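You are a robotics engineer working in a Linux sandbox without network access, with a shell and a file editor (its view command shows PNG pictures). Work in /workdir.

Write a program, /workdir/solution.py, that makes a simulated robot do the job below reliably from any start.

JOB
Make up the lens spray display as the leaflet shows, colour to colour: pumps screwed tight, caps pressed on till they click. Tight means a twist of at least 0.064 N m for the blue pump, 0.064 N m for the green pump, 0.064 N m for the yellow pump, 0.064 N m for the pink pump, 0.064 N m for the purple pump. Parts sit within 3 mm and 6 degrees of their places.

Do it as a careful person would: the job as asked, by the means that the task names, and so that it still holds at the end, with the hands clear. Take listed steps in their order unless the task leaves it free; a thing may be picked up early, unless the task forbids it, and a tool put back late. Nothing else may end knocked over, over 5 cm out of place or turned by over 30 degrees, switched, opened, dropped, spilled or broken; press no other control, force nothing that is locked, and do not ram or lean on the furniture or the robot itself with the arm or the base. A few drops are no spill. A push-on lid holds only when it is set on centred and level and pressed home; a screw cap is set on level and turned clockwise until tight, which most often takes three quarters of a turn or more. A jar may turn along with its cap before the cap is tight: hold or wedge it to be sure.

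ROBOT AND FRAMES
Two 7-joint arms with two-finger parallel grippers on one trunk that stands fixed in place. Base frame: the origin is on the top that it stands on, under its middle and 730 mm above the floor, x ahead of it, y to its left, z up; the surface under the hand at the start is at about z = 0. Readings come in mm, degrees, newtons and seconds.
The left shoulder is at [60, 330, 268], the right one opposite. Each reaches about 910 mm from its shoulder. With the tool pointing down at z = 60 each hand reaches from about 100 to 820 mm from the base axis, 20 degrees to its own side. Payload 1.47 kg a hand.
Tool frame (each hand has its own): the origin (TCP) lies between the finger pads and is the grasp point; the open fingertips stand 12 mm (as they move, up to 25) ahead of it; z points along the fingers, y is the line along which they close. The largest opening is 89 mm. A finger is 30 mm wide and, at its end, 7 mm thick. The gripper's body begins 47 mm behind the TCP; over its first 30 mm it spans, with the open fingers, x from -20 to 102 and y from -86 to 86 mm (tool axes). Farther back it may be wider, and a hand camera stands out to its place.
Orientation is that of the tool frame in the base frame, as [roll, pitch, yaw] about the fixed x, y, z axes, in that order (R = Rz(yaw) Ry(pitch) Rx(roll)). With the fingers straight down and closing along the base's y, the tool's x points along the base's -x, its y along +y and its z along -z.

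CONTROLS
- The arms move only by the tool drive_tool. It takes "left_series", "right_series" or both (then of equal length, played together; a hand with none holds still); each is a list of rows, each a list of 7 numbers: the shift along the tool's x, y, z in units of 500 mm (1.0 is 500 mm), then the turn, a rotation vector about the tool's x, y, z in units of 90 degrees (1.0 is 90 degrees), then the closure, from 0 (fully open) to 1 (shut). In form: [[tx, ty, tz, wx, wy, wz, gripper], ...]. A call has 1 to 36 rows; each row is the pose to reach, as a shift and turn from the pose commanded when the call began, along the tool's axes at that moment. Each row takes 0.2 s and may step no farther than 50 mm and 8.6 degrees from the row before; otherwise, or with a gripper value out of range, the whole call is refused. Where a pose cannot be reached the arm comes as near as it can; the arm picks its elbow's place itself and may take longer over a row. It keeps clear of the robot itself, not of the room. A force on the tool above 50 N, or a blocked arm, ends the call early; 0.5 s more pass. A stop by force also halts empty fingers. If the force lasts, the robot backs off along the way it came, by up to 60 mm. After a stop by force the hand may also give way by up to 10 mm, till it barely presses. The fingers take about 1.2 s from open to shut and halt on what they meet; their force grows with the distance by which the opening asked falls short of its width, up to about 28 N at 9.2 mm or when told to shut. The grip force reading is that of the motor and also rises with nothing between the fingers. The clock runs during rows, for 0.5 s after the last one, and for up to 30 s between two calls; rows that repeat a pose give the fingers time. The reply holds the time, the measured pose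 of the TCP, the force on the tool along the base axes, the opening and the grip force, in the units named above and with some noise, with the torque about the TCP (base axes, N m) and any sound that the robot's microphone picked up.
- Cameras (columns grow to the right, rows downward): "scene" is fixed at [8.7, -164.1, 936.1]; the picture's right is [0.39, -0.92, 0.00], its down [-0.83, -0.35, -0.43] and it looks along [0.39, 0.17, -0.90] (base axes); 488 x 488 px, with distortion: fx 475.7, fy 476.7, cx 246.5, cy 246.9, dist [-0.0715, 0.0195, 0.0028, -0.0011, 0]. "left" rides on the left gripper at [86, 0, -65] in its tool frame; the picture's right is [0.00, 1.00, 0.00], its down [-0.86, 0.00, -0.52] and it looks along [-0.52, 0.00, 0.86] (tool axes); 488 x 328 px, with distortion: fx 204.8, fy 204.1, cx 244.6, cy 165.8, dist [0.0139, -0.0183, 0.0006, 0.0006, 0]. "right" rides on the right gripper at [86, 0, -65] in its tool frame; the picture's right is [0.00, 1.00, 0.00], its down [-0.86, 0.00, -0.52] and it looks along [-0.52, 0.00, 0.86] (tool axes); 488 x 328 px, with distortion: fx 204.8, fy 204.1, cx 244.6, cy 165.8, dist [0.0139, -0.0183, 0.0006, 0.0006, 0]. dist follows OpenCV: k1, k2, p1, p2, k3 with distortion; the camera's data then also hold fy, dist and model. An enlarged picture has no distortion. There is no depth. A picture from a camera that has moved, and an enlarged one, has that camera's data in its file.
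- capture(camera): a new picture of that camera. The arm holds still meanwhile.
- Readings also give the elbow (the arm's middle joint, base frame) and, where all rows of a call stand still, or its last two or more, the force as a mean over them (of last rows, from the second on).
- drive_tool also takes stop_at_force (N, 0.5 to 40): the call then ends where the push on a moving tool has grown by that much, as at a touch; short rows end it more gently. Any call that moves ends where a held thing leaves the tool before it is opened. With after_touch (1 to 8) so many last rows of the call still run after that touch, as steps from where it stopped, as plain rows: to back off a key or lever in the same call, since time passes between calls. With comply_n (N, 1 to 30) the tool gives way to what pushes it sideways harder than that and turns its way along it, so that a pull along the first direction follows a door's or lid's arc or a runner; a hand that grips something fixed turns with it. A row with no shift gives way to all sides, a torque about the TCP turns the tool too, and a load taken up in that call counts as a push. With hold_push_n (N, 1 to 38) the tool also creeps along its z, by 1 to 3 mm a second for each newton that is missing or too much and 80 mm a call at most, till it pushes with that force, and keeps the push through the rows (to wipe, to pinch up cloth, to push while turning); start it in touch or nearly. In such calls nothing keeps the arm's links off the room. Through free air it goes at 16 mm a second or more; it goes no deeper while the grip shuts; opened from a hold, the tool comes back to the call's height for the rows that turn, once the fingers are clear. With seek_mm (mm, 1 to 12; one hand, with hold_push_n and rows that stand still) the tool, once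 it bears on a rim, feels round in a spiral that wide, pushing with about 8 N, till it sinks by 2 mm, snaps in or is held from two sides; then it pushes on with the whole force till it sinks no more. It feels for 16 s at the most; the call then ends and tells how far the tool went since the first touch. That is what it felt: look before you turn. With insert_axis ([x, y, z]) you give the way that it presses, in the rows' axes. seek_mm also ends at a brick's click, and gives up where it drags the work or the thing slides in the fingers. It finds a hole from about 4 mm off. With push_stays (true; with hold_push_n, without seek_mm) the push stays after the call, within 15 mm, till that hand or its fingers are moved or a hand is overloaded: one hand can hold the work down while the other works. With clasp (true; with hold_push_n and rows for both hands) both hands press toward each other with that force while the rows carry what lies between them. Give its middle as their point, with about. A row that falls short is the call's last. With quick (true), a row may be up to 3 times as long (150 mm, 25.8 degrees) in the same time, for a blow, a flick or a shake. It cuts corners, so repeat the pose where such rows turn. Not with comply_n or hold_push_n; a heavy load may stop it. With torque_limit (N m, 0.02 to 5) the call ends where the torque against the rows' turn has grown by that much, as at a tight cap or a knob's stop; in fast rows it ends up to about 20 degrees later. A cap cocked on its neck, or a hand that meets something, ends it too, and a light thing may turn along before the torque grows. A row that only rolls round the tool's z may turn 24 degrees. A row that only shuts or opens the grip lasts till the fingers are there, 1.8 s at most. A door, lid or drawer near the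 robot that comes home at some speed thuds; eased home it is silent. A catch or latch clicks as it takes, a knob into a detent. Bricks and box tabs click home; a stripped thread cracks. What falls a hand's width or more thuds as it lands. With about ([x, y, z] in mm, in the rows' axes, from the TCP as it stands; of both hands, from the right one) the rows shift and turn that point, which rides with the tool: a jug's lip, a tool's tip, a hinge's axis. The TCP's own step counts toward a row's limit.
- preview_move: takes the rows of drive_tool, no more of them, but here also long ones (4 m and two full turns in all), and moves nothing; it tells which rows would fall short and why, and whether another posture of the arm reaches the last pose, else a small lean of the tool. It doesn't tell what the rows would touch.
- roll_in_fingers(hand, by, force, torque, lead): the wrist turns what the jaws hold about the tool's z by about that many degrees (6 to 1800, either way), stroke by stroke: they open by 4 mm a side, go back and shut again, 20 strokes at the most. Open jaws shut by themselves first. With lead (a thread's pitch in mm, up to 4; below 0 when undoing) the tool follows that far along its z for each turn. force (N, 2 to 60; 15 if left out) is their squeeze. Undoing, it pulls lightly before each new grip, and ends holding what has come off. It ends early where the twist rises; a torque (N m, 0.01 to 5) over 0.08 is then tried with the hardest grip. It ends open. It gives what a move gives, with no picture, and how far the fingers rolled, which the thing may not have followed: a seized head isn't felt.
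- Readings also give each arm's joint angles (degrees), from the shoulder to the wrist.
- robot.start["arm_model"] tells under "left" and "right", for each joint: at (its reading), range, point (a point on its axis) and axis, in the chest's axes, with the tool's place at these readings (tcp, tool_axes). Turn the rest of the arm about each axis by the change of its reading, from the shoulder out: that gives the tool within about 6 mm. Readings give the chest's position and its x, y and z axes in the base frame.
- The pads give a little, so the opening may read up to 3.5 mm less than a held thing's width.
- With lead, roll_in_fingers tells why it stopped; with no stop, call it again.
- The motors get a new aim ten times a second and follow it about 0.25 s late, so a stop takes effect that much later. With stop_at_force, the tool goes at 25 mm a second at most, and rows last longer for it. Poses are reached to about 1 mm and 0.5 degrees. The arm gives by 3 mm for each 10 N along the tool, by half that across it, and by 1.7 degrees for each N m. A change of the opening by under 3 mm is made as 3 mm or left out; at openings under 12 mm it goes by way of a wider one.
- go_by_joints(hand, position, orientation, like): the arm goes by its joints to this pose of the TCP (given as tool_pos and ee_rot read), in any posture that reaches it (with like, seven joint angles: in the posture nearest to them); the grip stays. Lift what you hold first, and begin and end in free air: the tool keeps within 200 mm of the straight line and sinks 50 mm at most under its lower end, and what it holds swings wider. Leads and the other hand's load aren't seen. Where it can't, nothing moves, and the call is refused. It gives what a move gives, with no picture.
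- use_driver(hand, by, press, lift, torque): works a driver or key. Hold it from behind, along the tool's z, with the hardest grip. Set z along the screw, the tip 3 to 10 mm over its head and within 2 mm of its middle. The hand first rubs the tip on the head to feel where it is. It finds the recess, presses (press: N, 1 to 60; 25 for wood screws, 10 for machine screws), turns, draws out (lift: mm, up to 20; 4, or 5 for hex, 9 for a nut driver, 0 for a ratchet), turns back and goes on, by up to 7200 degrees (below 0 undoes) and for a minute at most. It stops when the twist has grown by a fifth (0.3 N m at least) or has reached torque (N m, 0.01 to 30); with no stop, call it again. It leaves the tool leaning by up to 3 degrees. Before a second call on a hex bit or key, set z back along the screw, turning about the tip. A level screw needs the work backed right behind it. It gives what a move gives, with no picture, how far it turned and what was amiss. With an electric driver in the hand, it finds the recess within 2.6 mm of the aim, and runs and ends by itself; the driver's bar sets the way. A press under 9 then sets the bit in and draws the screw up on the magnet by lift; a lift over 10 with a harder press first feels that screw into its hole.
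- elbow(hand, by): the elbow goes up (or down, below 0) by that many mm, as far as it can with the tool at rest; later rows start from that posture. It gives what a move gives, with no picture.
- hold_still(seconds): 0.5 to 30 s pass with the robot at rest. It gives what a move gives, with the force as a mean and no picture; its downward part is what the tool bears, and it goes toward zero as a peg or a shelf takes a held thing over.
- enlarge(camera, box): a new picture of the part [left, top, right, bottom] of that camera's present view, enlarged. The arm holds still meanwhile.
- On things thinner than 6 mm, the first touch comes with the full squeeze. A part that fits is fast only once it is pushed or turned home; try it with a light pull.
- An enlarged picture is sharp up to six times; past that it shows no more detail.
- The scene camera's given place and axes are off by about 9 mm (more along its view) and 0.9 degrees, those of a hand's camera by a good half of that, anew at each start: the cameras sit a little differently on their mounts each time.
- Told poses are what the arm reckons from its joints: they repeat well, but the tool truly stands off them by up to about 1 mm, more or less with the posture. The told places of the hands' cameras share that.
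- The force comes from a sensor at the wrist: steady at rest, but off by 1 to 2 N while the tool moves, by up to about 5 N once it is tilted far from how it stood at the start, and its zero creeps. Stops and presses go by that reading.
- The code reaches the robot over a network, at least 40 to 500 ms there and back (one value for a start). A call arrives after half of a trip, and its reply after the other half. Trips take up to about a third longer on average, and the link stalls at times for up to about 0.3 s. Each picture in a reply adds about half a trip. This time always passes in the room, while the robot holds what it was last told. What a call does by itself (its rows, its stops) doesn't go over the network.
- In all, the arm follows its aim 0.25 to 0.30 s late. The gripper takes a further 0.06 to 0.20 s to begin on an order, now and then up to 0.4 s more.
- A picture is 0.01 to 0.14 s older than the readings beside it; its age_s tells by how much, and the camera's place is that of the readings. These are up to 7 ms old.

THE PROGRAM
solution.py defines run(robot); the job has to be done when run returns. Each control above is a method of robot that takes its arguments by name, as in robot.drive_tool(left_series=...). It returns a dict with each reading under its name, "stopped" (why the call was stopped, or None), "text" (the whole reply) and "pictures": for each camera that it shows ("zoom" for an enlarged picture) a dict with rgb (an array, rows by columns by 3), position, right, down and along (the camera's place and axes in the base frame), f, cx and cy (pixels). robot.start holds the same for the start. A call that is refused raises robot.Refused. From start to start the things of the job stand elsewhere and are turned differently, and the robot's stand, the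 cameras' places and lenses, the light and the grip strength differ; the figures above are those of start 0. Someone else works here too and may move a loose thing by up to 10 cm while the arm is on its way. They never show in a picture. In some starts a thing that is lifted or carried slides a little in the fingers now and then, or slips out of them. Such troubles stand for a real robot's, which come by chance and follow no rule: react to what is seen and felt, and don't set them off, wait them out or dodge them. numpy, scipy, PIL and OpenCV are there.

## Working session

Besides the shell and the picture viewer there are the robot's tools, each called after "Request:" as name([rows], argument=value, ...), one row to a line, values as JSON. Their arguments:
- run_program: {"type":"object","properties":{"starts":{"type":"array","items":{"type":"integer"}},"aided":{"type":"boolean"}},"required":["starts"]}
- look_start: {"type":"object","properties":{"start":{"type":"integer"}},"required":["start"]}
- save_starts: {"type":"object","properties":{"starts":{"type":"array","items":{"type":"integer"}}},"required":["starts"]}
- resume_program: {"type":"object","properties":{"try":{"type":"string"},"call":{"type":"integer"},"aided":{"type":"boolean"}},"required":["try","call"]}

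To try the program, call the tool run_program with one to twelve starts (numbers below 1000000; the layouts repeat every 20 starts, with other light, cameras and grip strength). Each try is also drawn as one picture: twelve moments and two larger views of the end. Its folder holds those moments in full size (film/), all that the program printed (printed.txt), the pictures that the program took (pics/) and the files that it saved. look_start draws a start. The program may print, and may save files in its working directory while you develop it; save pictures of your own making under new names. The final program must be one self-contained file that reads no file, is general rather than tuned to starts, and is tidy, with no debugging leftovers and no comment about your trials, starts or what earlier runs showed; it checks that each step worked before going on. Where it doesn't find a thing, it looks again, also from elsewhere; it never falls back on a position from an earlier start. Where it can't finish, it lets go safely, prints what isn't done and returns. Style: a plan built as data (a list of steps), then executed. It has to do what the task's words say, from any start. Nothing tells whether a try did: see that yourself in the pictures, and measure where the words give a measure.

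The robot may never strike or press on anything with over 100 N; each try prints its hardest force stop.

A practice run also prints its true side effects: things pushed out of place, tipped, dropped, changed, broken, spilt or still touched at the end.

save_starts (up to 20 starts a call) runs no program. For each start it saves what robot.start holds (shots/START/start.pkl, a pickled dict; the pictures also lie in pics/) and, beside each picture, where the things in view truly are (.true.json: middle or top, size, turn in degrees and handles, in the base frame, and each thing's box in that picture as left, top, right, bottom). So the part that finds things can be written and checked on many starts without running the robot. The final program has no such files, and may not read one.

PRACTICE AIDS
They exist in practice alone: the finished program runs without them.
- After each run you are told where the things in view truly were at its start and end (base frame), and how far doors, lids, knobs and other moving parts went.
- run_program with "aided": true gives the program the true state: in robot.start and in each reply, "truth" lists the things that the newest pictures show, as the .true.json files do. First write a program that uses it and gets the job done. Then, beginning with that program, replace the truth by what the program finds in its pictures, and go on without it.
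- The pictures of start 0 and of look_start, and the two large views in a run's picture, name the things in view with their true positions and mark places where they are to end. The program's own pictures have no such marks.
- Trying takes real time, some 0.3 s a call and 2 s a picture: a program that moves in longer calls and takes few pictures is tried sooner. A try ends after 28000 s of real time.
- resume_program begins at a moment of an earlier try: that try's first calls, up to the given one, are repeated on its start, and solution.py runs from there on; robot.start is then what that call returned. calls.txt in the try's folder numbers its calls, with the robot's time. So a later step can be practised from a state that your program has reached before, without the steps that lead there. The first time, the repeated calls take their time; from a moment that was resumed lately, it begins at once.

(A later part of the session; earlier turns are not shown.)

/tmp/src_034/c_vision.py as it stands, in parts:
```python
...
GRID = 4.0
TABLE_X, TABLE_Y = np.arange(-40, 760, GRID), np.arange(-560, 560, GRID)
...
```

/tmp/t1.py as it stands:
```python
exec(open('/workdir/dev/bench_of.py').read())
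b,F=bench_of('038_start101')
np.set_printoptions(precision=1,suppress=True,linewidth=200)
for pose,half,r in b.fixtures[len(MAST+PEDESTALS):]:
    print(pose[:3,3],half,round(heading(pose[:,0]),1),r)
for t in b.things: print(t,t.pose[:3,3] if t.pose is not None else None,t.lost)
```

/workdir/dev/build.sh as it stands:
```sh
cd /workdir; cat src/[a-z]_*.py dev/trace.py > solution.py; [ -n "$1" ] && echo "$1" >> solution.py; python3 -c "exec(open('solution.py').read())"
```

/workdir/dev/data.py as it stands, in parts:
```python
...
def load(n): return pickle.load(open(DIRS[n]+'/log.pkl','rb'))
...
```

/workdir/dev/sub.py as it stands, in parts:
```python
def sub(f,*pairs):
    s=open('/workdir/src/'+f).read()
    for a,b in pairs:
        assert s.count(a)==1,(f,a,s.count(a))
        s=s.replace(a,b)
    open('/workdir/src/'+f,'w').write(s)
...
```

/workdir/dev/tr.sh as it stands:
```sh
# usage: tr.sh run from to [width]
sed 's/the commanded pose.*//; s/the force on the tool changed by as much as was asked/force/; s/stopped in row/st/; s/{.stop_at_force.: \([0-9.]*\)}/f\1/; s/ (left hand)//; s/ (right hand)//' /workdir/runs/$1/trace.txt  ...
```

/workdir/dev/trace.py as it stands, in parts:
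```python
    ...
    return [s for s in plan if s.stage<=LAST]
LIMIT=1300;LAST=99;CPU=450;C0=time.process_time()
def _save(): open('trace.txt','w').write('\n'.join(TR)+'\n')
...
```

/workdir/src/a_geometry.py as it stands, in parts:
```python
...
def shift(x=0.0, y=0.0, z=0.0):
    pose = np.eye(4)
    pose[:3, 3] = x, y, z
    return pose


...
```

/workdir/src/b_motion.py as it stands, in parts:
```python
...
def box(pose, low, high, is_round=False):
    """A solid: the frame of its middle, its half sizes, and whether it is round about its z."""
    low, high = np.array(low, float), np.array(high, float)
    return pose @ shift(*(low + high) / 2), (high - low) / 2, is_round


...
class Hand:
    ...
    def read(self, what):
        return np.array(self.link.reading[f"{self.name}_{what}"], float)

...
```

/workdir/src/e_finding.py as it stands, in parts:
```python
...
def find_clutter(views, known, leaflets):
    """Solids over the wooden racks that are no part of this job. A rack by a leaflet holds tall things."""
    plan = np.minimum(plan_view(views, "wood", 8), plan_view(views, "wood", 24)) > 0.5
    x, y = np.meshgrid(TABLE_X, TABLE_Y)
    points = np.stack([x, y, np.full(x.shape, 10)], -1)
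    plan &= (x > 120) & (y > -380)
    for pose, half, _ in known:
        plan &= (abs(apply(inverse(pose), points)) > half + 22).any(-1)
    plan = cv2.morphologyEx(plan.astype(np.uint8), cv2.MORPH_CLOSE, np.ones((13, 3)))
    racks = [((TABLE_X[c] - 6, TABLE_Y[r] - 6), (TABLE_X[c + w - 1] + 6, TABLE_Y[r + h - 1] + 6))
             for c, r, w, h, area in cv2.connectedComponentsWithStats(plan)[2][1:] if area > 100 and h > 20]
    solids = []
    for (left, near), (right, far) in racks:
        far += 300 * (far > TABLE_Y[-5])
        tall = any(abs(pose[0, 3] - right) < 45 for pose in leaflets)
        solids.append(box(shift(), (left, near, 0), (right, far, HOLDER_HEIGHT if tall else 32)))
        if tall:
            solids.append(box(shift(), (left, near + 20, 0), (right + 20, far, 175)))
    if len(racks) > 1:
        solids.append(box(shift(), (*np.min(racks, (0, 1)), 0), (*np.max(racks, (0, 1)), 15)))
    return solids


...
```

```bash
cd /workdir && cat src/b_motion.py; python3 - <<'E'
import pickle,glob
for n in (101,111,93,58,62,100):
    f=glob.glob(f'/tmp/clut_*start{n}.pkl')[0];D=pickle.load(open(f,'rb'));print(n,[p[:2,3].round() for p in D['leaflets']])
E
```

```text
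# ---------------------------------------------------------------- keeping clear

LINK_MARGIN = 8.0
TRAVEL_MARGIN = 14.0
JOINT_SLACK = 8.0
LEAST_WRIST_BEND = 15.0
MOST_LEAN_OF_BOTTLE = 25.0


def box(pose, low, high, is_round=False):
    """A solid: the frame of its middle, its half sizes, and whether it is round about its z."""
    low, high = np.array(low, float), np.array(high, float)
    return pose @ shift(*(low + high) / 2), (high - low) / 2, is_round


# The camera mast on the trunk.
MAST = [box(shift(), (-45, -45, 0), (45, 45, 90)), box(shift(), (-135, -27, 70), (78, 27, 118)),
        box(shift(-25, 0, 110) @ turn(y=-14), (-32, -18, 0), (32, 18, 900))]
# The arms' pedestals, as wide as the robot takes them to be when it keeps clear of itself.
PEDESTALS = [box(shift(73, y), *shape) for y in (-333, 333) for shape in (
    ((-70, -70, 0), (70, 70, 95), True), ((-110, -68, 0), (3, 68, 95)),
    ((-60, -60, 0), (60, 60, 330), True), ((-53, -65, 0), (3, 65, 330)))]
WRIST = np.array([[0, 0, -150, 54.0]])
NO_ARM = np.array([[0, 0, 5000, 1.0]])


class Space:
    """The room as one arm meets it, with a given opening and load."""

    def __init__(self, arm, solids, other_arm, width, load=None):
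        self.arm, self.other_arm = arm, other_arm
        poses, self.halves, self.is_round = map(np.array, zip(*solids))
        self.frames = inverse(poses)
        reach = np.einsum("nab,nb->na", abs(poses[:, :3, :3]), self.halves)
        self.lows, self.highs = poses[:, :3, 3] - reach, poses[:, :3, 3] + reach
        self.hand = hand_spheres(round(width))
        if load is not None:
            self.hand = np.vstack([self.hand, load])
        self.bulky = (self.hand[:, 3] > 8) | (np.arange(len(self.hand)) % 7 == 0)

    def room_gap(self, centres, radii):
        """For each set of spheres, the least gap to the table and the solids; 40 stands for ample."""
        points, radii = centres.reshape(-1, 3), np.tile(radii, len(centres))
        gaps = np.minimum((points[:, 2] - radii) * np.where(radii < 5, 4, 1), 40.0)
        low, high = points - radii[:, None] - 40, points + radii[:, None] + 40
        for k in np.flatnonzero(((self.lows < high.max(0)) & (self.highs > low.min(0))).all(1)):
            near = np.flatnonzero((low[:, 2] < self.highs[k, 2]) & (high[:, 1] > self.lows[k, 1])
                                  & (low[:, 1] < self.highs[k, 1]) & (high[:, 0] > self.lows[k, 0])
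                                  & (low[:, 0] < self.highs[k, 0]))
            local = abs(apply(self.frames[k], points[near]))
            if self.is_round[k]:
                local[:, 0], local[:, 1] = norm(local[:, :2]), 0
            out = local - self.halves[k]
            distance = norm(np.maximum(out, 0)) + np.minimum(out.max(1), 0)
            gaps[near] = np.minimum(gaps[near], distance - radii[near])
        return gaps.reshape(len(centres), -1).min(1)

    @staticmethod
    def sphere_gap(a, a_radii, b, b_radii):
        square = (a * a).sum(-1)[..., None] + (b * b).sum(-1)[..., None, :] - 2 * a @ np.swapaxes(b, -1, -2)
        return (np.sqrt(np.maximum(square, 0)) - a_radii[:, None] - b_radii).min((-1, -2))

    def hand_centres(self, poses):
        return apply_all(poses, self.hand[:, :3])

    def hand_gap(self, poses):
        centres = self.hand_centres(np.asarray(poses))
        to_other = self.sphere_gap(centres[:, self.bulky], self.hand[self.bulky, 3],
                                   self.other_arm[:, :3], self.other_arm[:, 3])
        return np.minimum(self.room_gap(centres, self.hand[:, 3]), to_other - LINK_MARGIN)

    def link_gap(self, joints):
        """The least gap of the links to the room, to the other arm and to their own arm, less a margin."""
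        centres, tool = self.arm.spheres(joints)
        link, radii = self.arm.sphere_link, LINK_SPHERES[:, 4]
        moving, outer, inner = link >= 3, link >= 6, link <= 3
        hand, hand_radii = self.hand_centres(tool)[:, self.bulky], self.hand[self.bulky, 3]
        forearm = (link == 4) | (link == 5)
        return np.min([
            self.room_gap(centres[:, moving], radii[moving]) - LINK_MARGIN,
            self.sphere_gap(centres, radii, self.other_arm[:, :3], self.other_arm[:, 3]) - 20,
            self.sphere_gap(centres[:, outer], radii[outer], centres[:, inner], radii[inner]),
            self.sphere_gap(centres[:, forearm], radii[forearm], centres[:, link <= 1], radii[link <= 1]),
            self.sphere_gap(centres[:, link == 5], radii[link == 5], centres[:, link == 2], radii[link == 2]) + 10,
            self.sphere_gap(hand, hand_radii, centres[:, link <= 5], radii[link <= 5]) - LINK_MARGIN], 0)

    def follow(self, joints, poses):
        """Leads postures along straight moves through the poses: where they end, and their least slack."""
        slack = self.arm.slack(joints)
        for a, b in zip(poses, poses[1:]):
            step = inverse(a) @ b
            parts = int(max(norm(step[:3, 3]) / 35, norm(rotvec(step)) / 20)) + 1
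            for k in range(1, parts + 1):
                if not (slack > 0).any():
                    return joints, slack
                before = joints
                joints, reached = self.arm.solve(between(a, b, k / parts), joints, rounds=4)
                smooth = abs(joints - before).max(1) < 32
                slack = np.where(reached & smooth & (self.link_gap(joints) > 0),
                                 np.minimum(slack, self.arm.slack(joints)), -1)
        return joints, slack

    def postures(self, poses, near):
        """Postures at the first pose from which the arm can go straight through the others, best first."""
        natural = np.array([[50, -20, -20, 120, -10, 75, 0], [75, -35, -50, 125, -25, 85, 0],
                            [10, -20, 25, 125, 10, 75, 0], [40, 20, 0, 90, 0, 70, 0],
                            [100, -50, -75, 130, -50, 90, 0], [-20, -55, 65, 135, 45, 90, 0],
                            [50, -10, -20, 130, -70, 50, 0], [50, -10, 0, 130, 70, 50, 0],
                            [0, -60, 0, 150, 0, 100, 0], [95, 20, -10, 100, 0, 70, 0]], float)
        seeds = np.vstack([near, near] + [natural + (0, 0, 0, 0, 0, 0, roll) for roll in (-120, 0, 120)])
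        seeds[1, 6] *= -1
        joints, reached = self.arm.solve(poses[0], seeds, rounds=28, ease=0.12)
        joints = joints[reached & (joints[:, 5] > LEAST_WRIST_BEND)]
        if len(joints):
            joints = joints[self.link_gap(joints) > 4]
        if not len(joints):
            return joints
        _, slack = self.follow(joints, poses)
        odd = (abs(joints - natural[0]) * (0.5, 0.6, 0.6, 0.3, 0.6, 0.3, 0.1)).sum(1)
        cost = odd + 0.25 * abs(joints - near).max(1) + 4 * np.maximum(0, 30 - slack)
        cost += 4 * np.maximum(0, 30 - abs(joints[:, 5]))
        good = slack > JOINT_SLACK
        return joints[good][np.argsort(cost[good])]

    def route(self, start, goal, rng, upright=None):
        """Postures between which the joints can go straight from start to goal, or None.

        Upright is a direction in the tool frame that has to keep pointing up."""
        arm = self.arm
        ends = np.array([start, goal])
        margin = min(TRAVEL_MARGIN, 0.7 * self.hand_gap(arm.tool(ends)).min() - 0.5)
        link_margin = min(0.0, self.link_gap(ends).min() - 2)

        def clear(joints):
            tool = arm.tool(joints)
            far = np.minimum(*(norm(tool[:, :3, 3] - end[:3, 3]) for end in arm.tool(ends)))
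            good = self.hand_gap(tool) > np.minimum(TRAVEL_MARGIN, margin + 0.15 * far)
            if upright is not None:
                good &= tool[:, 2, :3] @ upright > np.cos(np.radians(MOST_LEAN_OF_BOTTLE))
            return good & (self.link_gap(joints) > link_margin)

        def free(a, b):
            line = np.linspace(a, b, int(abs(b - a).max() / 1.5) + 3)[1:-1]
            return all(clear(line[k::4]).all() for k in (2, 0, 1, 3) if len(line[k::4]))

        nodes, known = ends, {}
        for spread in (None, 0, 15, 35, 60):
            if spread is not None:
                parts = np.r_[0, 0, 0, 1, 1, 1, rng.random(24)][:, None]
                seeds = start + (goal - start) * parts + rng.normal(0, 1, (30, 7)) * spread
                poses = arm.tool(seeds)
                poses[:, 2, 3] = np.maximum(poses[:, 2, 3], ends_height := arm.tool(ends)[:, 2, 3].min())
                poses[:, 2, 3] += np.tile([40, 100, 190], 10) * (poses[:, 2, 3] < ends_height + 250)
                if upright is not None:
                    for pose in poses:
                        right = Rotation.align_vectors([0, 0, 1], pose[:3, :3] @ upright)[0]
                        pose[:3, :3] = right.as_matrix() @ pose[:3, :3]
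                more, reached = arm.solve(poses, seeds, rounds=12)
                nodes = np.vstack([nodes, more[reached & clear(more)]])
            for _ in range(40):
                path = self.shortest(nodes, known)
                if path is None:
                    break
                for i, j in zip(path, path[1:]):
                    if (i, j) not in known:
                        known[i, j] = known[j, i] = free(nodes[i], nodes[j])
                if all(known[edge] for edge in zip(path, path[1:])):
                    return nodes[path]
        return None

    @staticmethod
    def shortest(nodes, known):
        """The shortest way from node 0 to node 1 over edges not known to be blocked."""
        cost = norm((nodes[:, None] - nodes) * (1, 1, 1, 1, 0.7, 0.7, 0.4)) + 25
        for edge, is_free in known.items():
            cost[edge] = cost[edge] * 0.8 if is_free else np.inf
        total = np.r_[0, np.full(len(nodes) - 1, np.inf)]
        came = np.zeros(len(nodes), int)
        for _ in range(5):
            offer = total[:, None] + cost
            came = np.where(offer.min(0) < total, offer.argmin(0), came)
            total = np.minimum(total, offer.min(0))
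        if not np.isfinite(total[1]):
            return None
        path = [1]
        while path[0]:
            path.insert(0, came[path[0]])
        return path


# ---------------------------------------------------------------- moving

class Link:
    """The line to the robot; it keeps the newest readings."""

    def __init__(self, robot):
        self.robot, self.reading = robot, robot.start

    def call(self, control, **arguments):
        try:
            reply = getattr(self.robot, control)(**arguments)
        except self.robot.Refused as why:
            raise Trouble(f"{control} was refused: {why}") from None
        if "left_tool_pos" in reply:
            self.reading = reply
        return reply


class Hand:
    """One arm with its gripper and camera: readings and plain moves."""

    def __init__(self, link, name):
        start = link.robot.start
        chest = shift(*start["chest position"])
        chest[:3, :3] = np.transpose(start["chest axes"])
        self.link, self.name = link, name
        self.arm = Arm(start["arm_model"][name], chest)
        self.closure = float(np.clip(1 - self.width / FULL_OPENING, 0, 1))
        self.mount = None       # the camera's pose in the tool frame
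        self.cast = None        # the camera's colour cast
        self.parking = None     # the posture in which the arm is out of the way
        self.load = None        # the thing in the fingers
        self.grasp = None       # the tool's pose in that thing's frame

    def read(self, what):
        return np.array(self.link.reading[f"{self.name}_{what}"], float)

    @property
    def pose(self):
        pose = shift(*self.read("tool_pos"))
        pose[:3, :3] = Rotation.from_euler("xyz", self.read("ee_rot"), degrees=True).as_matrix()
        return pose

    @property
    def height(self):
        return float(self.read("tool_pos")[2])

    @property
    def load_pose(self):
        return self.pose @ inverse(self.grasp)

    @property
    def joints(self):
        return self.read("joint angles")

    @property
    def width(self):
        return float(self.read("gripper_width"))

    def spheres(self, joints):
        centres, tool = self.arm.spheres(joints[None])
        hand = hand_spheres(round(self.width))
        hand = hand[(hand[:, 3] > 8) | (np.arange(len(hand)) % 5 == 0)]
        return np.r_[np.c_[centres[0], LINK_SPHERES[:, 4]], np.c_[apply(tool[0], hand[:, :3]), hand[:, 3] + 4]]

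    def play(self, shifts, turns, **options):
        rows = np.c_[np.divide(shifts, 500), np.divide(turns, 90), np.full(len(shifts), self.closure)]
        return self.link.call("drive_tool", **{f"{self.name}_series": rows.round(6).tolist()}, **options)

    def drive(self, poses, **options):
        """Plays any number of poses as rows, till one is stopped."""
        for first in range(0, len(poses), 36):
            steps = inverse(self.pose) @ np.array(poses[first:first + 36])
            reply = self.play(steps[:, :3, 3], rotvec(steps), **options)
            if reply["stopped"]:
                return reply
        short = "out of reach" in reply["text"] and differ(self.pose, poses[-1], 2, 2)
        return {**reply, "stopped": f"the {self.name} arm cannot get there" if short else None}

    def roll(self, angle, pace, **options):
        """Turns about the tool's z, at most pace degrees a row."""
        turns = np.linspace((0, 0, 0), (0, 0, angle), int(abs(angle) / pace) + 2)[1:]
        return self.play(np.zeros_like(turns), turns, **options)

    def line(self, *goals, pace=30.0, turn_pace=7.0, **options):
        """Goes straight through the goals, at most pace mm and turn_pace degrees a row."""
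        poses = []
        for a, b in zip((self.pose, *goals), goals):
            step = inverse(a) @ b
            count = int(max(norm(step[:3, 3]) / pace, norm(rotvec(step)) / turn_pace)) + 1
            poses += [between(a, b, k / count) for k in range(1, count + 1)]
        return self.drive(poses, **options)

    def rise(self, height, **options):
        return self.line(shift(z=height) @ self.pose, **options)

    def grip(self, width):
        self.closure = float(np.clip(1 - width / FULL_OPENING, 0, 1))
        return self.drive([self.pose])

    def swing(self, joints):
        """Goes to a posture by the joints; where that is refused, by rows along the same way."""
        pose = self.arm.tool(joints[None])[0]
        try:
            return self.link.call("go_by_joints", hand=self.name, position=pose[:3, 3].tolist(),
                                  orientation=roll_pitch_yaw(pose), like=joints.tolist())
        except Trouble:
            way = self.arm.tool(np.linspace(self.joints, joints, 200))
            steps = inverse(way[:-1]) @ way[1:]
            rows = np.cumsum(np.maximum(norm(steps[:, :3, 3]) / 30, norm(rotvec(steps)) / 6))
            return self.drive([*way[1:][np.diff(rows.astype(int), prepend=0) > 0], pose])
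101 [array([587.,  79.]), array([578., 625.])]
111 [array([479.,  70.]), array([477., 625.])]
93 [array([570., -29.]), array([578., 625.])]
58 [array([577.,  80.]), array([594., 627.])]
62 [array([520., -47.]), array([528., 575.])]
100 [array([581., -75.]), array([587., 525.])]
```

```bash
cd /workdir && python3 - <<'E'
exec(open('/workdir/dev/sub.py').read())
sub('e_finding.py',
('''    """Solids over the wooden racks that are no part of this job. A rack by a leaflet holds tall things."""
''','''    """Solids over the wooden racks that are no part of this job, and over the flat things between them.
    A rack by a leaflet holds tall things. A narrow strip is only the wood's glow on the table."""
'''),
('''    plan = cv2.morphologyEx(plan.astype(np.uint8), cv2.MORPH_CLOSE, np.ones((13, 3)))
    racks = [((TABLE_X[c] - 6, TABLE_Y[r] - 6), (TABLE_X[c + w - 1] + 6, TABLE_Y[r + h - 1] + 6))
             for c, r, w, h, area in cv2.connectedComponentsWithStats(plan)[2][1:] if area > 100 and h > 20]
    solids = []
    for (left, near), (right, far) in racks:
''','''    plan = cv2.morphologyEx(plan.astype(np.uint8), cv2.MORPH_CLOSE, np.ones((13, 3)))
    for pose in leaflets:
        plan[(abs(pose[0, 3] - 82 - x) < GRID) & (abs(pose[1, 3] - y) < 280)] = 0
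    racks = [((TABLE_X[c] - 6, TABLE_Y[r] - 6), (TABLE_X[c + w - 1] + 6, TABLE_Y[r + h - 1] + 6))
             for c, r, w, h, area in cv2.connectedComponentsWithStats(plan)[2][1:] if area > 150 and w > 7 and h > 20]
    racks = [rack for rack in racks if rack[1][1] > TABLE_Y[-1] - 60]
    solids = []
    for (left, near), (right, far) in racks:
'''),
('''        far += 300 * (far > TABLE_Y[-5])
''','''        far += 300
'''))
E
sed -n '/^def find_clutter/,/^def find_part/p' src/e_finding.py
cat > dev/clut_chk.py <<'E'
exec(open('/workdir/dev/off.py').read())
fs=sorted(glob.glob('/tmp/clut_*.pkl'),key=lambda f:(int(f.split('start')[1][:-4])%20,f))
for f in fs:
    D=pickle.load(open(f,'rb'));n=int(f.split('start')[1][:-4])
    plan_view=lambda v,t,z:D[f'p{z}']
    S=find_clutter(None,D['known'],D['leaflets'])
    print(n%20,n,len(D['leaflets']),[(int(p[0,3]-h[0]),int(p[0,3]+h[0]),int(p[1,3]-h[1]),int(2*h[2])) for p,h,_ in S])
E
python3 dev/clut_chk.py
```

```text
def find_clutter(views, known, leaflets):
    """Solids over the wooden racks that are no part of this job, and over the flat things between them.
    A rack by a leaflet holds tall things. A narrow strip is only the wood's glow on the table."""
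    plan = np.minimum(plan_view(views, "wood", 8), plan_view(views, "wood", 24)) > 0.5
    x, y = np.meshgrid(TABLE_X, TABLE_Y)
    points = np.stack([x, y, np.full(x.shape, 10)], -1)
    plan &= (x > 120) & (y > -380)
    for pose, half, _ in known:
        plan &= (abs(apply(inverse(pose), points)) > half + 22).any(-1)
    plan = cv2.morphologyEx(plan.astype(np.uint8), cv2.MORPH_CLOSE, np.ones((13, 3)))
    for pose in leaflets:
        plan[(abs(pose[0, 3] - 82 - x) < GRID) & (abs(pose[1, 3] - y) < 280)] = 0
    racks = [((TABLE_X[c] - 6, TABLE_Y[r] - 6), (TABLE_X[c + w - 1] + 6, TABLE_Y[r + h - 1] + 6))
             for c, r, w, h, area in cv2.connectedComponentsWithStats(plan)[2][1:] if area > 150 and w > 7 and h > 20]
    racks = [rack for rack in racks if rack[1][1] > TABLE_Y[-1] - 60]
    solids = []
    for (left, near), (right, far) in racks:
        far += 300
        tall = any(abs(pose[0, 3] - right) < 45 for pose in leaflets)
        solids.append(box(shift(), (left, near, 0), (right, far, HOLDER_HEIGHT if tall else 32)))
        if tall:
            solids.append(box(shift(), (left, near + 20, 0), (right + 20, far, 175)))
    if len(racks) > 1:
        solids.append(box(shift(), (*np.min(racks, (0, 1)), 0), (*np.max(racks, (0, 1)), 15)))
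    return solids


def find_part(views, part, solids, others):
0 40 2 [(430, 478, 270, 32), (230, 282, 286, 32), (506, 558, 338, 56), (506, 578, 358, 175), (230, 558, 270, 15)]
0 60 2 [(430, 482, 270, 32), (226, 282, 286, 32), (506, 558, 338, 56), (506, 578, 358, 175), (226, 558, 270, 15)]
0 80 2 [(430, 478, 270, 32), (230, 282, 286, 32), (506, 558, 338, 56), (506, 578, 358, 175), (230, 558, 270, 15)]
0 100 2 [(430, 498, 266, 32), (230, 282, 286, 32), (506, 570, 334, 56), (506, 590, 354, 175), (230, 570, 266, 15)]
1 41 2 [(430, 478, 370, 32), (226, 282, 382, 32), (506, 558, 442, 56), (506, 578, 462, 175), (226, 558, 370, 15)]
1 61 2 [(430, 478, 370, 32), (234, 282, 382, 32), (510, 566, 442, 56), (510, 586, 462, 175), (234, 566, 370, 15)]
1 81 2 [(430, 482, 370, 32), (230, 282, 382, 32), (506, 558, 438, 56), (506, 578, 458, 175), (230, 558, 370, 15)]
1 101 2 [(430, 482, 370, 32), (230, 282, 382, 32), (506, 558, 438, 56), (506, 578, 458, 175), (230, 558, 370, 15)]
2 42 2 [(382, 430, 322, 32), (182, 234, 334, 32), (458, 510, 390, 56), (458, 530, 410, 175), (182, 510, 322, 15)]
2 62 2 [(382, 446, 322, 32), (182, 234, 334, 32), (454, 510, 390, 56), (454, 530, 410, 175), (182, 510, 322, 15)]
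2 82 2 [(382, 430, 322, 32), (182, 234, 334, 32), (458, 510, 390, 56), (458, 530, 410, 175), (182, 510, 322, 15)]
2 102 2 [(382, 430, 322, 32), (182, 234, 334, 32), (454, 510, 390, 56), (454, 530, 410, 175), (182, 510, 322, 15)]
3 43 2 [(382, 434, 370, 32), (182, 234, 382, 32), (458, 510, 438, 56), (458, 530, 458, 175), (182, 510, 370, 15)]
3 63 2 [(382, 430, 370, 32), (182, 234, 378, 32), (458, 510, 438, 56), (458, 530, 458, 175), (182, 510, 370, 15)]
3 83 2 [(382, 430, 370, 32), (178, 234, 382, 32), (458, 510, 442, 56), (458, 530, 462, 175), (178, 510, 370, 15)]
3 103 2 [(382, 430, 370, 32), (182, 234, 382, 32), (458, 510, 442, 56), (458, 530, 462, 175), (182, 510, 370, 15)]
4 44 2 [(382, 438, 370, 32), (178, 234, 382, 32), (458, 510, 438, 56), (458, 530, 458, 175), (178, 510, 370, 15)]
4 64 2 [(382, 430, 370, 32), (178, 234, 382, 32), (458, 510, 442, 56), (458, 530, 462, 175), (178, 510, 370, 15)]
4 84 2 [(382, 430, 370, 32), (178, 234, 378, 32), (458, 510, 438, 56), (458, 530, 458, 175), (178, 510, 370, 15)]
5 45 2 [(430, 478, 370, 32), (230, 282, 382, 32), (506, 558, 442, 56), (506, 578, 462, 175), (230, 558, 370, 15)]
5 65 2 [(430, 478, 370, 32), (234, 282, 382, 32), (506, 558, 438, 56), (506, 578, 458, 175), (234, 558, 370, 15)]
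5 85 2 [(430, 482, 370, 32), (226, 282, 382, 32), (506, 558, 438, 56), (506, 578, 458, 175), (226, 558, 370, 15)]
6 46 2 [(382, 430, 370, 32), (178, 234, 382, 32), (458, 510, 442, 56), (458, 530, 462, 175), (178, 510, 370, 15)]
6 66 2 [(382, 430, 370, 32), (178, 234, 382, 32), (458, 510, 442, 56), (458, 530, 462, 175), (178, 510, 370, 15)]
6 86 2 [(382, 434, 374, 32), (178, 234, 382, 32), (458, 510, 442, 56), (458, 530, 462, 175), (178, 510, 374, 15)]
7 47 2 [(430, 482, 370, 32), (226, 282, 382, 32), (506, 558, 438, 56), (506, 578, 458, 175), (226, 558, 370, 15)]
7 67 2 [(430, 478, 370, 32), (226, 282, 382, 32), (506, 558, 438, 56), (506, 578, 458, 175), (226, 558, 370, 15)]
7 87 2 [(430, 482, 370, 32), (230, 282, 382, 32), (506, 558, 438, 56), (506, 578, 458, 175), (230, 558, 370, 15)]
8 48 2 [(430, 478, 370, 32), (230, 282, 382, 32), (506, 558, 438, 56), (506, 578, 458, 175), (230, 558, 370, 15)]
8 68 2 [(430, 478, 370, 32), (226, 282, 382, 32), (506, 558, 442, 56), (506, 578, 462, 175), (226, 558, 370, 15)]
8 88 2 [(430, 482, 370, 32), (226, 282, 382, 32), (502, 558, 438, 56), (502, 578, 458, 175), (226, 558, 370, 15)]
8 108 2 [(430, 478, 370, 32), (230, 282, 382, 32), (510, 558, 442, 56), (510, 578, 462, 175), (230, 558, 370, 15)]
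9 49 2 [(378, 430, 370, 32), (178, 234, 382, 32), (454, 510, 442, 56), (454, 530, 462, 175), (178, 510, 370, 15)]
9 69 2 [(382, 430, 370, 32), (178, 234, 382, 32), (454, 510, 438, 56), (454, 530, 458, 175), (178, 510, 370, 15)]
9 89 2 [(382, 430, 370, 32), (182, 234, 382, 32), (458, 510, 442, 56), (458, 530, 462, 175), (182, 510, 370, 15)]
10 50 2 [(430, 474, 270, 32), (230, 282, 286, 32), (506, 558, 338, 56), (506, 578, 358, 175), (230, 558, 270, 15)]
10 70 2 [(430, 478, 270, 32), (226, 282, 286, 32), (506, 558, 338, 56), (506, 578, 358, 175), (226, 558, 270, 15)]
10 90 2 [(430, 478, 270, 32), (230, 282, 286, 32), (506, 558, 338, 56), (506, 578, 358, 175), (230, 558, 270, 15)]
11 51 2 [(330, 382, 370, 32), (130, 186, 382, 32), (406, 458, 442, 56), (406, 478, 462, 175), (130, 458, 370, 15)]
11 71 2 [(334, 382, 370, 32), (134, 186, 382, 32), (410, 458, 438, 56), (410, 478, 458, 175), (134, 458, 370, 15)]
11 91 2 [(330, 394, 370, 32), (130, 186, 378, 32), (394, 458, 438, 56), (394, 478, 458, 175), (130, 458, 370, 15)]
11 111 2 [(330, 394, 370, 32), (130, 186, 382, 32), (394, 458, 438, 56), (394, 478, 458, 175), (130, 458, 370, 15)]
11 131 2 [(330, 378, 370, 32), (134, 182, 378, 32), (406, 458, 438, 56), (406, 478, 458, 175), (134, 458, 370, 15)]
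12 52 2 [(430, 478, 266, 32), (226, 282, 286, 32), (506, 558, 338, 56), (506, 578, 358, 175), (226, 558, 266, 15)]
12 72 2 [(430, 478, 270, 32), (230, 282, 286, 32), (506, 558, 338, 56), (506, 578, 358, 175), (230, 558, 270, 15)]
12 92 2 [(430, 474, 270, 32), (230, 282, 286, 32), (506, 558, 338, 56), (506, 578, 358, 175), (230, 558, 270, 15)]
13 53 2 [(430, 482, 370, 32), (230, 282, 382, 32), (506, 558, 438, 56), (506, 578, 458, 175), (230, 558, 370, 15)]
13 73 2 [(430, 490, 370, 32), (230, 282, 382, 32), (506, 562, 438, 56), (506, 582, 458, 175), (230, 562, 370, 15)]
13 93 2 [(430, 494, 370, 32), (226, 282, 382, 32), (494, 558, 434, 56), (494, 578, 454, 175), (226, 558, 370, 15)]
14 54 2 [(430, 478, 270, 32), (230, 282, 286, 32), (506, 558, 338, 56), (506, 578, 358, 175), (230, 558, 270, 15)]
14 74 2 [(430, 478, 270, 32), (230, 282, 286, 32), (506, 558, 338, 56), (506, 578, 358, 175), (230, 558, 270, 15)]
14 94 2 [(430, 478, 270, 32), (230, 282, 286, 32), (506, 558, 334, 56), (506, 578, 354, 175), (230, 558, 270, 15)]
15 55 2 [(430, 478, 270, 32), (226, 282, 286, 32), (506, 558, 338, 56), (506, 578, 358, 175), (226, 558, 270, 15)]
15 75 2 [(430, 478, 266, 32), (230, 282, 286, 32), (506, 558, 334, 56), (506, 578, 354, 175), (230, 558, 266, 15)]
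15 95 2 [(430, 478, 270, 32), (230, 282, 286, 32), (506, 558, 338, 56), (506, 578, 358, 175), (230, 558, 270, 15)]
16 56 2 [(382, 442, 370, 32), (178, 234, 382, 32), (454, 510, 442, 56), (454, 530, 462, 175), (178, 510, 370, 15)]
16 76 2 [(382, 430, 370, 32), (182, 234, 382, 32), (458, 510, 438, 56), (458, 530, 458, 175), (182, 510, 370, 15)]
16 96 2 [(382, 434, 370, 32), (182, 234, 382, 32), (458, 510, 442, 56), (458, 530, 462, 175), (182, 510, 370, 15)]
17 57 2 [(430, 482, 270, 32), (226, 282, 286, 32), (506, 570, 338, 56), (506, 590, 358, 175), (226, 570, 270, 15)]
17 77 2 [(430, 494, 270, 32), (226, 282, 286, 32), (506, 558, 338, 56), (506, 578, 358, 175), (226, 558, 270, 15)]
17 97 2 [(430, 478, 270, 32), (230, 282, 286, 32), (506, 558, 338, 56), (506, 578, 358, 175), (230, 558, 270, 15)]
17 117 2 [(430, 478, 270, 32), (230, 282, 286, 32), (506, 558, 338, 56), (506, 578, 358, 175), (230, 558, 270, 15)]
18 58 2 [(430, 514, 370, 32), (230, 286, 382, 32), (514, 566, 438, 56), (514, 586, 458, 175), (230, 566, 370, 15)]
18 78 2 [(430, 478, 370, 32), (230, 282, 382, 32), (506, 558, 438, 56), (506, 578, 458, 175), (230, 558, 370, 15)]
18 98 2 [(430, 482, 370, 32), (226, 282, 382, 32), (506, 558, 438, 56), (506, 578, 458, 175), (226, 558, 370, 15)]
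19 59 2 [(430, 478, 318, 32), (230, 282, 334, 32), (506, 558, 390, 56), (506, 578, 410, 175), (230, 558, 318, 15)]
19 79 2 [(430, 478, 318, 32), (230, 282, 334, 32), (506, 558, 390, 56), (506, 578, 410, 175), (230, 558, 318, 15)]
19 99 2 [(430, 490, 318, 32), (230, 282, 334, 32), (506, 558, 390, 56), (506, 578, 410, 175), (230, 558, 318, 15)]
```

```bash
cd /workdir && python3 - <<'E'
exec(open('/workdir/dev/sub.py').read())
sub('e_finding.py',
('''    racks = [rack for rack in racks if rack[1][1] > TABLE_Y[-1] - 60]
    solids = []
    for (left, near), (right, far) in racks:
        far += 300
''','''    running_on = [rack for rack in racks if rack[1][1] > TABLE_Y[-12]]
    solids = []
    for (left, near), (right, far) in racks:
        far += 300 * (far > TABLE_Y[-12])
'''),
('''    if len(racks) > 1:
        solids.append(box(shift(), (*np.min(racks, (0, 1)), 0), (*np.max(racks, (0, 1)), 15)))
''','''    if len(running_on) > 1:
        solids.append(box(shift(), (*np.min(running_on, (0, 1)), 0), (*np.max(running_on, (0, 1)), 15)))
'''),
('''    """Solids over the wooden racks that are no part of this job, and over the flat things between them.
    A rack by a leaflet holds tall things. A narrow strip is only the wood's glow on the table."""
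''','''    """Solids over the wooden racks that are no part of this job, and over the flat things between those that run
    on out of sight. A rack by a leaflet holds tall things. A narrow strip is only the wood's glow on the table."""
'''))
E
python3 dev/clut_chk.py | awk '{print NF}' | sort | uniq -c; python3 dev/clut_chk.py | grep -E "^(1|5) "; cat src/[a-z]_*.py | awk 'length>121'; cd dev; python3 /tmp/t1.py; cat dry.py | head -70
```

```text
     68 23
1 41 2 [(430, 478, 370, 32), (226, 282, 382, 32), (506, 558, 442, 56), (506, 578, 462, 175), (226, 558, 370, 15)]
1 61 2 [(430, 478, 370, 32), (234, 282, 382, 32), (510, 566, 442, 56), (510, 586, 462, 175), (234, 566, 370, 15)]
1 81 2 [(430, 482, 370, 32), (230, 282, 382, 32), (506, 558, 438, 56), (506, 578, 458, 175), (230, 558, 370, 15)]
1 101 2 [(430, 482, 370, 32), (230, 282, 382, 32), (506, 558, 438, 56), (506, 578, 458, 175), (230, 558, 370, 15)]
5 45 2 [(430, 478, 370, 32), (230, 282, 382, 32), (506, 558, 442, 56), (506, 578, 462, 175), (230, 558, 370, 15)]
5 65 2 [(430, 478, 370, 32), (234, 282, 382, 32), (506, 558, 438, 56), (506, 578, 458, 175), (234, 558, 370, 15)]
5 85 2 [(430, 482, 370, 32), (226, 282, 382, 32), (506, 558, 438, 56), (506, 578, 458, 175), (226, 558, 370, 15)]
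[664.5  79.5 132.1] [210.  148.5   4. ] -89.7 False
[698.3  79.7  20. ] [210.   81.5  20. ] -89.7 False
[728.3  79.9  75. ] [210.   51.5  75. ] -89.7 False
[655.5 625.1 132.1] [210.  148.5   4. ] -90.0 False
[689.3 625.1  20. ] [210.   81.5  20. ] -90.0 False
[719.3 625.1  75. ] [210.   51.5  75. ] -90.0 False
[456. 616.  16.] [ 26. 246.  16.] 0.0 False
[256. 622.  16.] [ 26. 240.  16.] 0.0 False
[532. 650.  28.] [ 26. 212.  28.] 0.0 False
[542.  660.   87.5] [ 36.  202.   87.5] 0.0 False
[394.  466.    7.5] [164.   96.    7.5] 0.0 False
block [379.7  20.2  -0.5] False
holder [504.9  20.1  -0. ] False
card [ 362.8 -201.4    3. ] False
stand [ 362.8 -201.4    0. ] False
blue bottle [190.9 122.4  -0. ] False
green bottle [530.7 355.2   0. ] False
yellow bottle [462.6 189.9   0. ] False
pink bottle [303.8 271.8  -0. ] False
purple bottle [129.  252.1   0. ] False
blue pump [427.8 275.9  11.4] False
green pump [ 466.9 -271.3   11.4] False
yellow pump [459.3 -86.5  11.4] False
pink pump [281.2 -56.1  11.4] False
purple pump [ 244.8 -128.7   11.4] False
blue cap [189.2  42.6  -0. ] False
green cap [457.4 -37.3  -0. ] False
yellow cap [ 378.3 -135.7   -0. ] False
pink cap [305.7 110.6  -0. ] False
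purple cap [331.6 216.6  -0. ] False
"""planner dry run on the surveyed layouts: kinematic fake robot, no pictures"""
exec(open("/workdir/dev/off.py").read());import warnings;warnings.simplefilter("ignore")
from fake import Fake
import copy
WORLD=pickle.load(open('/workdir/dev/world.pkl','rb'))
V='-v' in sys.argv
def dry(n,world=None,tag=None):
    th,cl=world or WORLD[n];st=copy.deepcopy({k:v for k,v in load(n)[0][2].items() if k!='pictures'});F=Fake(globals(),st);state={'turn':0,'w':0};notes=[]
    d0=F.drive_tool
    def drive(**k):
        h='left' if 'left_series' in k else 'right';F.r['stopped']=None;F.r['text']='heard: snap'
        if 'torque_limit' in k:
            state['turn']+=k[h+'_series'][-1][5]*90
        if 'hold_push_n' in k and 'torque_limit' in k and state['turn']>750: F.r['stopped']='torque';k[h+'_series']=k[h+'_series'][:1]
        d0(**k)
        F.r[h+'_gripper_width']=max(F.r[h+'_gripper_width'],state['w']);r=dict(F.r);F.r['stopped']=None;return r
    F.drive_tool=drive
    B=Bench(F);g=globals()
    def survey_(b,*_):
        for hand in b.hands:
            if hand.pose[2,3]<310: hand.rise(320-hand.pose[2,3])
            hand.mount=shift(86,0,-65);hand.mount[:3,:3]=np.transpose([[0,1,0],[-.855,0,-.519],[-.519,0,.855]])
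        b.park(b.hands[1]);list(b.tour())
        b.fixtures=MAST+PEDESTALS+[(*s[:2],False) for s in cl]
        for k,c,p in th:
            if k=='leaflet': b.fixtures=b.fixtures+Thing(k).solids(p)
            else:
                t=b.parts.get((k,c)) or getattr(b,k);t.pose,t.lost=p,False
        b.stand.pose=shift(z=-3)@b.card.pose
        b.surveyed=True
    Bench.look=lambda *a:[];Bench.enlarge=lambda *a:0;Bench.refind=lambda *a:1;Bench.watch=lambda *a:0
    g['sight_block']=lambda b,h,v:b.block.pose;g['offset_from']=lambda *a:(1,0)
    g['enter_slot']=lambda b,h:b.block.pose@hang_over_seat(b,h);g['match']=lambda *a,**k:(1,shift())
    def wrapf(name,pre=None,post=None):
        f=g.setdefault('_o_'+name,g[name])
        def w(*a,**k):
            pre and pre(*a);r=f(*a,**k);post and post(r,*a);return r
        w.__name__=name;g[name]=w
    def lam(T): return round(float(np.degrees(np.arccos(np.clip(-T[2,2],-1,1)))))
    def pre_take(b,way,t,*o):
        state['w']=GRIPS[t.kind].width;P=t.pose@way.grasp;Q=way.goal@way.grasp
        gap=lambda T:round(float(b.space(way.hand,state['w']+6,t).hand_gap([T])[0]),1)
        if V or gap(P)<4 or gap(Q)<4 or lam(Q)>65 or (t.kind!='pump' and lam(P)>30): notes.append(f'{t}:{way.hand.name[0]} {lam(P)}/{lam(Q)} g{gap(P)}/{gap(Q)}')
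    wrapf('take',pre_take)
    wrapf('lay_aside',None,lambda r,b,p,*a:r and notes.append(f'ASIDE {p}'))
    wrapf('slide_holder',lambda b,goal:notes.append(f'SLIDE {(goal-b.holder.pose)[:2,3].round()}'))
    def post_stroke(r,b,p):
        state['w']=23;state['turn']=0
        if r[2]<200 or V: notes.append(f'stroke {p} {r[2]}')
    wrapf('screwing_stroke',None,post_stroke)
    plan=make_plan(B);plan[0].action=survey_
    for s in plan:
        def mk(f,s):
            def a(*x):
                try: f(*x)
                except Trouble as e: notes.append(f'!{s}: {e}');raise
            a.__name__=f.__name__;return a
        s.action=mk(s.action,s)
    t0=time.time();execute(B,plan);un=[s for s in plan if s.subject not in B.done]
    print(tag or n,f'cpu {time.time()-t0:.0f} sim {F.r["t"]:.0f}','UNDONE '+str([f'{s}: {s.trouble}' for s in un]) if un else 'ok','|','; '.join(notes)[:900],flush=True)

POOL={k:np.array([apply(p,(0,0,-7*(k=='pump')))[:2] for th,_ in WORLD.values() for kk,c,p in th if kk==k]) for k in('bottle','pump','cap')}
MIN={'bottle':dict(bottle=57,cap=51,pump=52,block=39,holder=36,stand=50,leaflet=25,clutter=25,mast=125,ped=90),
     'cap':dict(bottle=51,cap=41,pump=46,block=26,holder=25,stand=36,leaflet=35,clutter=28,mast=90,ped=95),
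     'pump':dict(bottle=52,cap=46,pump=57,block=31,holder=13,stand=40,leaflet=8,clutter=45,mast=110,ped=120)}
def synth(seed):
    r=np.random.default_rng(seed);n=list(WORLD)[seed%len(WORLD)];th,cl=WORLD[n]
    card=[p for k,c,p in th if k=='card'][0]
    out=[(k,c,shift(z=-3)@card if k=='stand' else p) for k,c,p in th if k not in POOL]
    d2=lambda S,q:min(norm(np.maximum(abs(apply(inverse(s[0]),(*q,s[0][2,3]))[:2])-s[1][:2],0)) for s in S)
```

```bash
cd /workdir && sh dev/tr.sh 038_start95 175 215 210;echo ...; sh dev/tr.sh 038_start95 326 372 260; echo; sh dev/tr.sh 038_start99 305 335 200
```

```text
 175  325.4 STEP fit pump (green pump) 1
 175  325.4 TAKE green pump right lean 10 80 at [ 260.4 -106.2   11.4]
 182  330.5   refind green pump 0.61 4 [-0.   0.3 -0.3  0.  -0.  -0. ]  
 183  336.3     r drive f5 [ 258.9 -121.7   29.5] w 47.20 F [0.2 0.1 0.2] M [-0.02, 0.04, 0.01] []
 185  339.5 !! fit pump (green pump) : the fingers did not shut on the green pump as they should
 185  339.5 recover
 186  340.9 search ['green pump']
 196  357.8   watch green pump 0.61 6 [ -0.  -66.2 -41.8 -12.3   0.    0. ]  
 196  357.8 STEP fit pump (yellow pump) 1
 196  357.8 TAKE yellow pump right lean 10 10 at [ 537.5 -125.1   56. ]
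 201  364.3   refind yellow pump 0.71 2 [-1.4 -1.   0.   0.   0.  -0. ]  
 201  364.3   watch purple pump 0.23 2 [ 0. -0. -0. -0. -0. -0.]  
 202  369.7     r drive f5 [ 537.8 -128.9   91.2] w 46.80 F [ 0.6 -0.2 -0.3] M [0.04, 0.1, 0.02] []
 203  371.1   gripped 22.20 [-0.3  0.  -1.  -0.  -0.  -0. ]
 206  374.7   refind block 0.73 1 [-0.2  0.7  0.   0.  -0.   0.2]  
 206  374.7   sight [ 0.2 -0.2  0.7  0.1 -0.1 -0. ]
 207  377.8     r drive f4 [ 370.2 -123.3  178.7] w 22.20 F [0.3 0.1 0. ] M [-0.02, 0.04, 0.01] []
 209  377.8   refind block 0.81 2 [-0.3 -0.3  0.   0.   0.   0. ]  
 209  377.8   sight [ 0.5 -0.4  1.1  0.1 -0.2 -0.1]
 210  384.9     r drive f3 [ 369.8 -123.6  115.3] w 22.20 F [-0.2  0.1  0.9] M [0.0, 0.03, 0.0] ["st 27: force; 
 212  387.6 SCREW yellow pump right 320.00
...
 332  625.2   refind green pump 0.95 4 [-0.   0.   0.5  0.9 -0.  -0. ]  
 333  630.7     l drive f5 [202.2 -76.2  30.5] w 47.20 F [ 0.4 -0.1  1. ] M [-0.13, 0.05, 0.05] []
 334  632.4   gripped 22.20 [ 1.  0. -0.  0.  0. -0.]
 336  633.8 REFUSED go_by_joints was refused: it found no way there; nothing moved
 338  641.2 REFUSED go_by_joints was refused: it found no way there; nothing moved
 339  644.9     l drive {} [213.4  20.5 656. ] w 22.20 F [0.6 0.1 0. ] M [-0.04, 0.1, -0.02] ['left hand out of reach, approached as far as the arm can: row 15 (row 15: joint 1 at its end (1 is at the shoulder); short by 14.0 mm and 2.0 degrees)']
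 339  644.9 !! fit pump (green pump) : the left arm cannot get there
 339  644.9 recover
 339  644.9 unload green pump
 342  652.9     l drive f4 [270.5  54.4  45.6] w 22.20 F [0.8 0.1 1. ] M [-0.12, 0.17, 0.05] []
 343  655.6     l drive f2.5 [270.5  54.8  30. ] w 22.20 F [0.6 0.3 1.4] M [-0.1, 0.18, 0.05] ["st 10: force; 
 347  658.4 STEP fit pump (green pump) 3
 347  658.4 TAKE green pump left lean 60 30 at [285.2  68.6  11.4]
 353  661.1   refind green pump 0.70 4 [-0. -0.  0. -0.  0.  0.]  
 354  666.8     l drive f5 [269.8  53.8  26.3] w 46.40 F [0.9 0.3 0.8] M [-0.12, 0.15, 0.04] []
 355  668.4   gripped 21.80 [-1.  -0.   1.1 -0.  -0.   0. ]
 360  675.4   refind block 0.59 1 [-0.5 -0.6  0.  -0.   0.  -0.1]  
 360  675.4   sight [ 0.3  0.6  1.  -0.1  0.   0.2]
 361  678.4     l drive f4 [383.7 -77.2 163.9] w 21.80 F [0.2 0.  0.2] M [-0.02, 0.02, 0.0] []
 363  678.4   refind block 0.59 2 [ 0.2  0.2  0.  -0.   0.   0.1]  
 363  678.4   sight [ 0.1  0.2  0.4 -0.  -0.   0. ]
 364  685.4     l drive f3 [384.3 -78.7 102. ] w 21.80 F [ 0.2 -0.4  1.2] M [-0.01, -0.02, -0.02] ["st 27: force; 
 366  688.2 SCREW green pump right 320.00
 371  697.9   refind block 0.69 2 [ 0.3  0.2  0.   0.  -0.  -0.1]  
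 371  697.9   sight [ 0.1 -0.2  0.9  0.2 -0.2 -0. ]
 372  703.4     r drive f5 [371.2 -70.5 110.7] w 32.00 F [ 0.4 -0.2 -0.2] M [0.04, 0.06, 0.01] []

 305  587.4   refind purple pump 0.60 4 [ 0.   0.4  0.3 -0.2 -0.  -0. ]  
 306  592.9     r drive f5 [447.1  53.9  35. ] w 32.10 F [1.4 0.1 0.3] M [0.01, 0.19, -0.07] []
 307  594.1   gripped 22.40 [-1.  -0.  -0.4  0.   0.  -0. ]
 312  603.6     r drive f4 [175.8  -0.6  50.9] w 22.40 F [1.4 0.  0.3] M [-0.01, 0.21, 0.05] []
 313  606.2     r drive f2.5 [174.7  -0.8  35.6] w 22.40 F [ 1.2 -0.5  2.1] M [-0.06, 0.22, 0.06] ["st 10: force; 
 317  609.0 laid aside purple pump
 317  609.0 TAKE purple pump right lean 20 70 at [180.4   5.1  11.4]
 323  614.7   refind purple pump 0.75 4 [  0.    0.2  -1.8   0.6  -0.1 -15. ]  
 323  614.7 !! fit pump (purple pump) : the purple pump is not where it was
 323  614.7 recover
 324  616.9 STEP fit pump (purple pump) 3
 324  616.9 TAKE purple pump right lean 20 70 at [181.8   6.2  11.4]
 330  619.4   refind purple pump 0.76 4 [ 0.  -0.1  0.3  0.   0.   0. ]  
 331  624.9     r drive f5 [168.9  -7.   30.8] w 46.30 F [1.6 0.2 0.6] M [-0.06, 0.25, 0.05] []
 332  626.3   gripped 22.40 [-0.3  0.   0.1  0.   0.  -0. ]
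```

```bash
cd /workdir && sed -i 's/LIMIT=1300/LIMIT=2000/' dev/trace.py && sh dev/build.sh && rm -rf /tmp/src_039 && cp -r src /tmp/src_039
```

```text
(no output)
```

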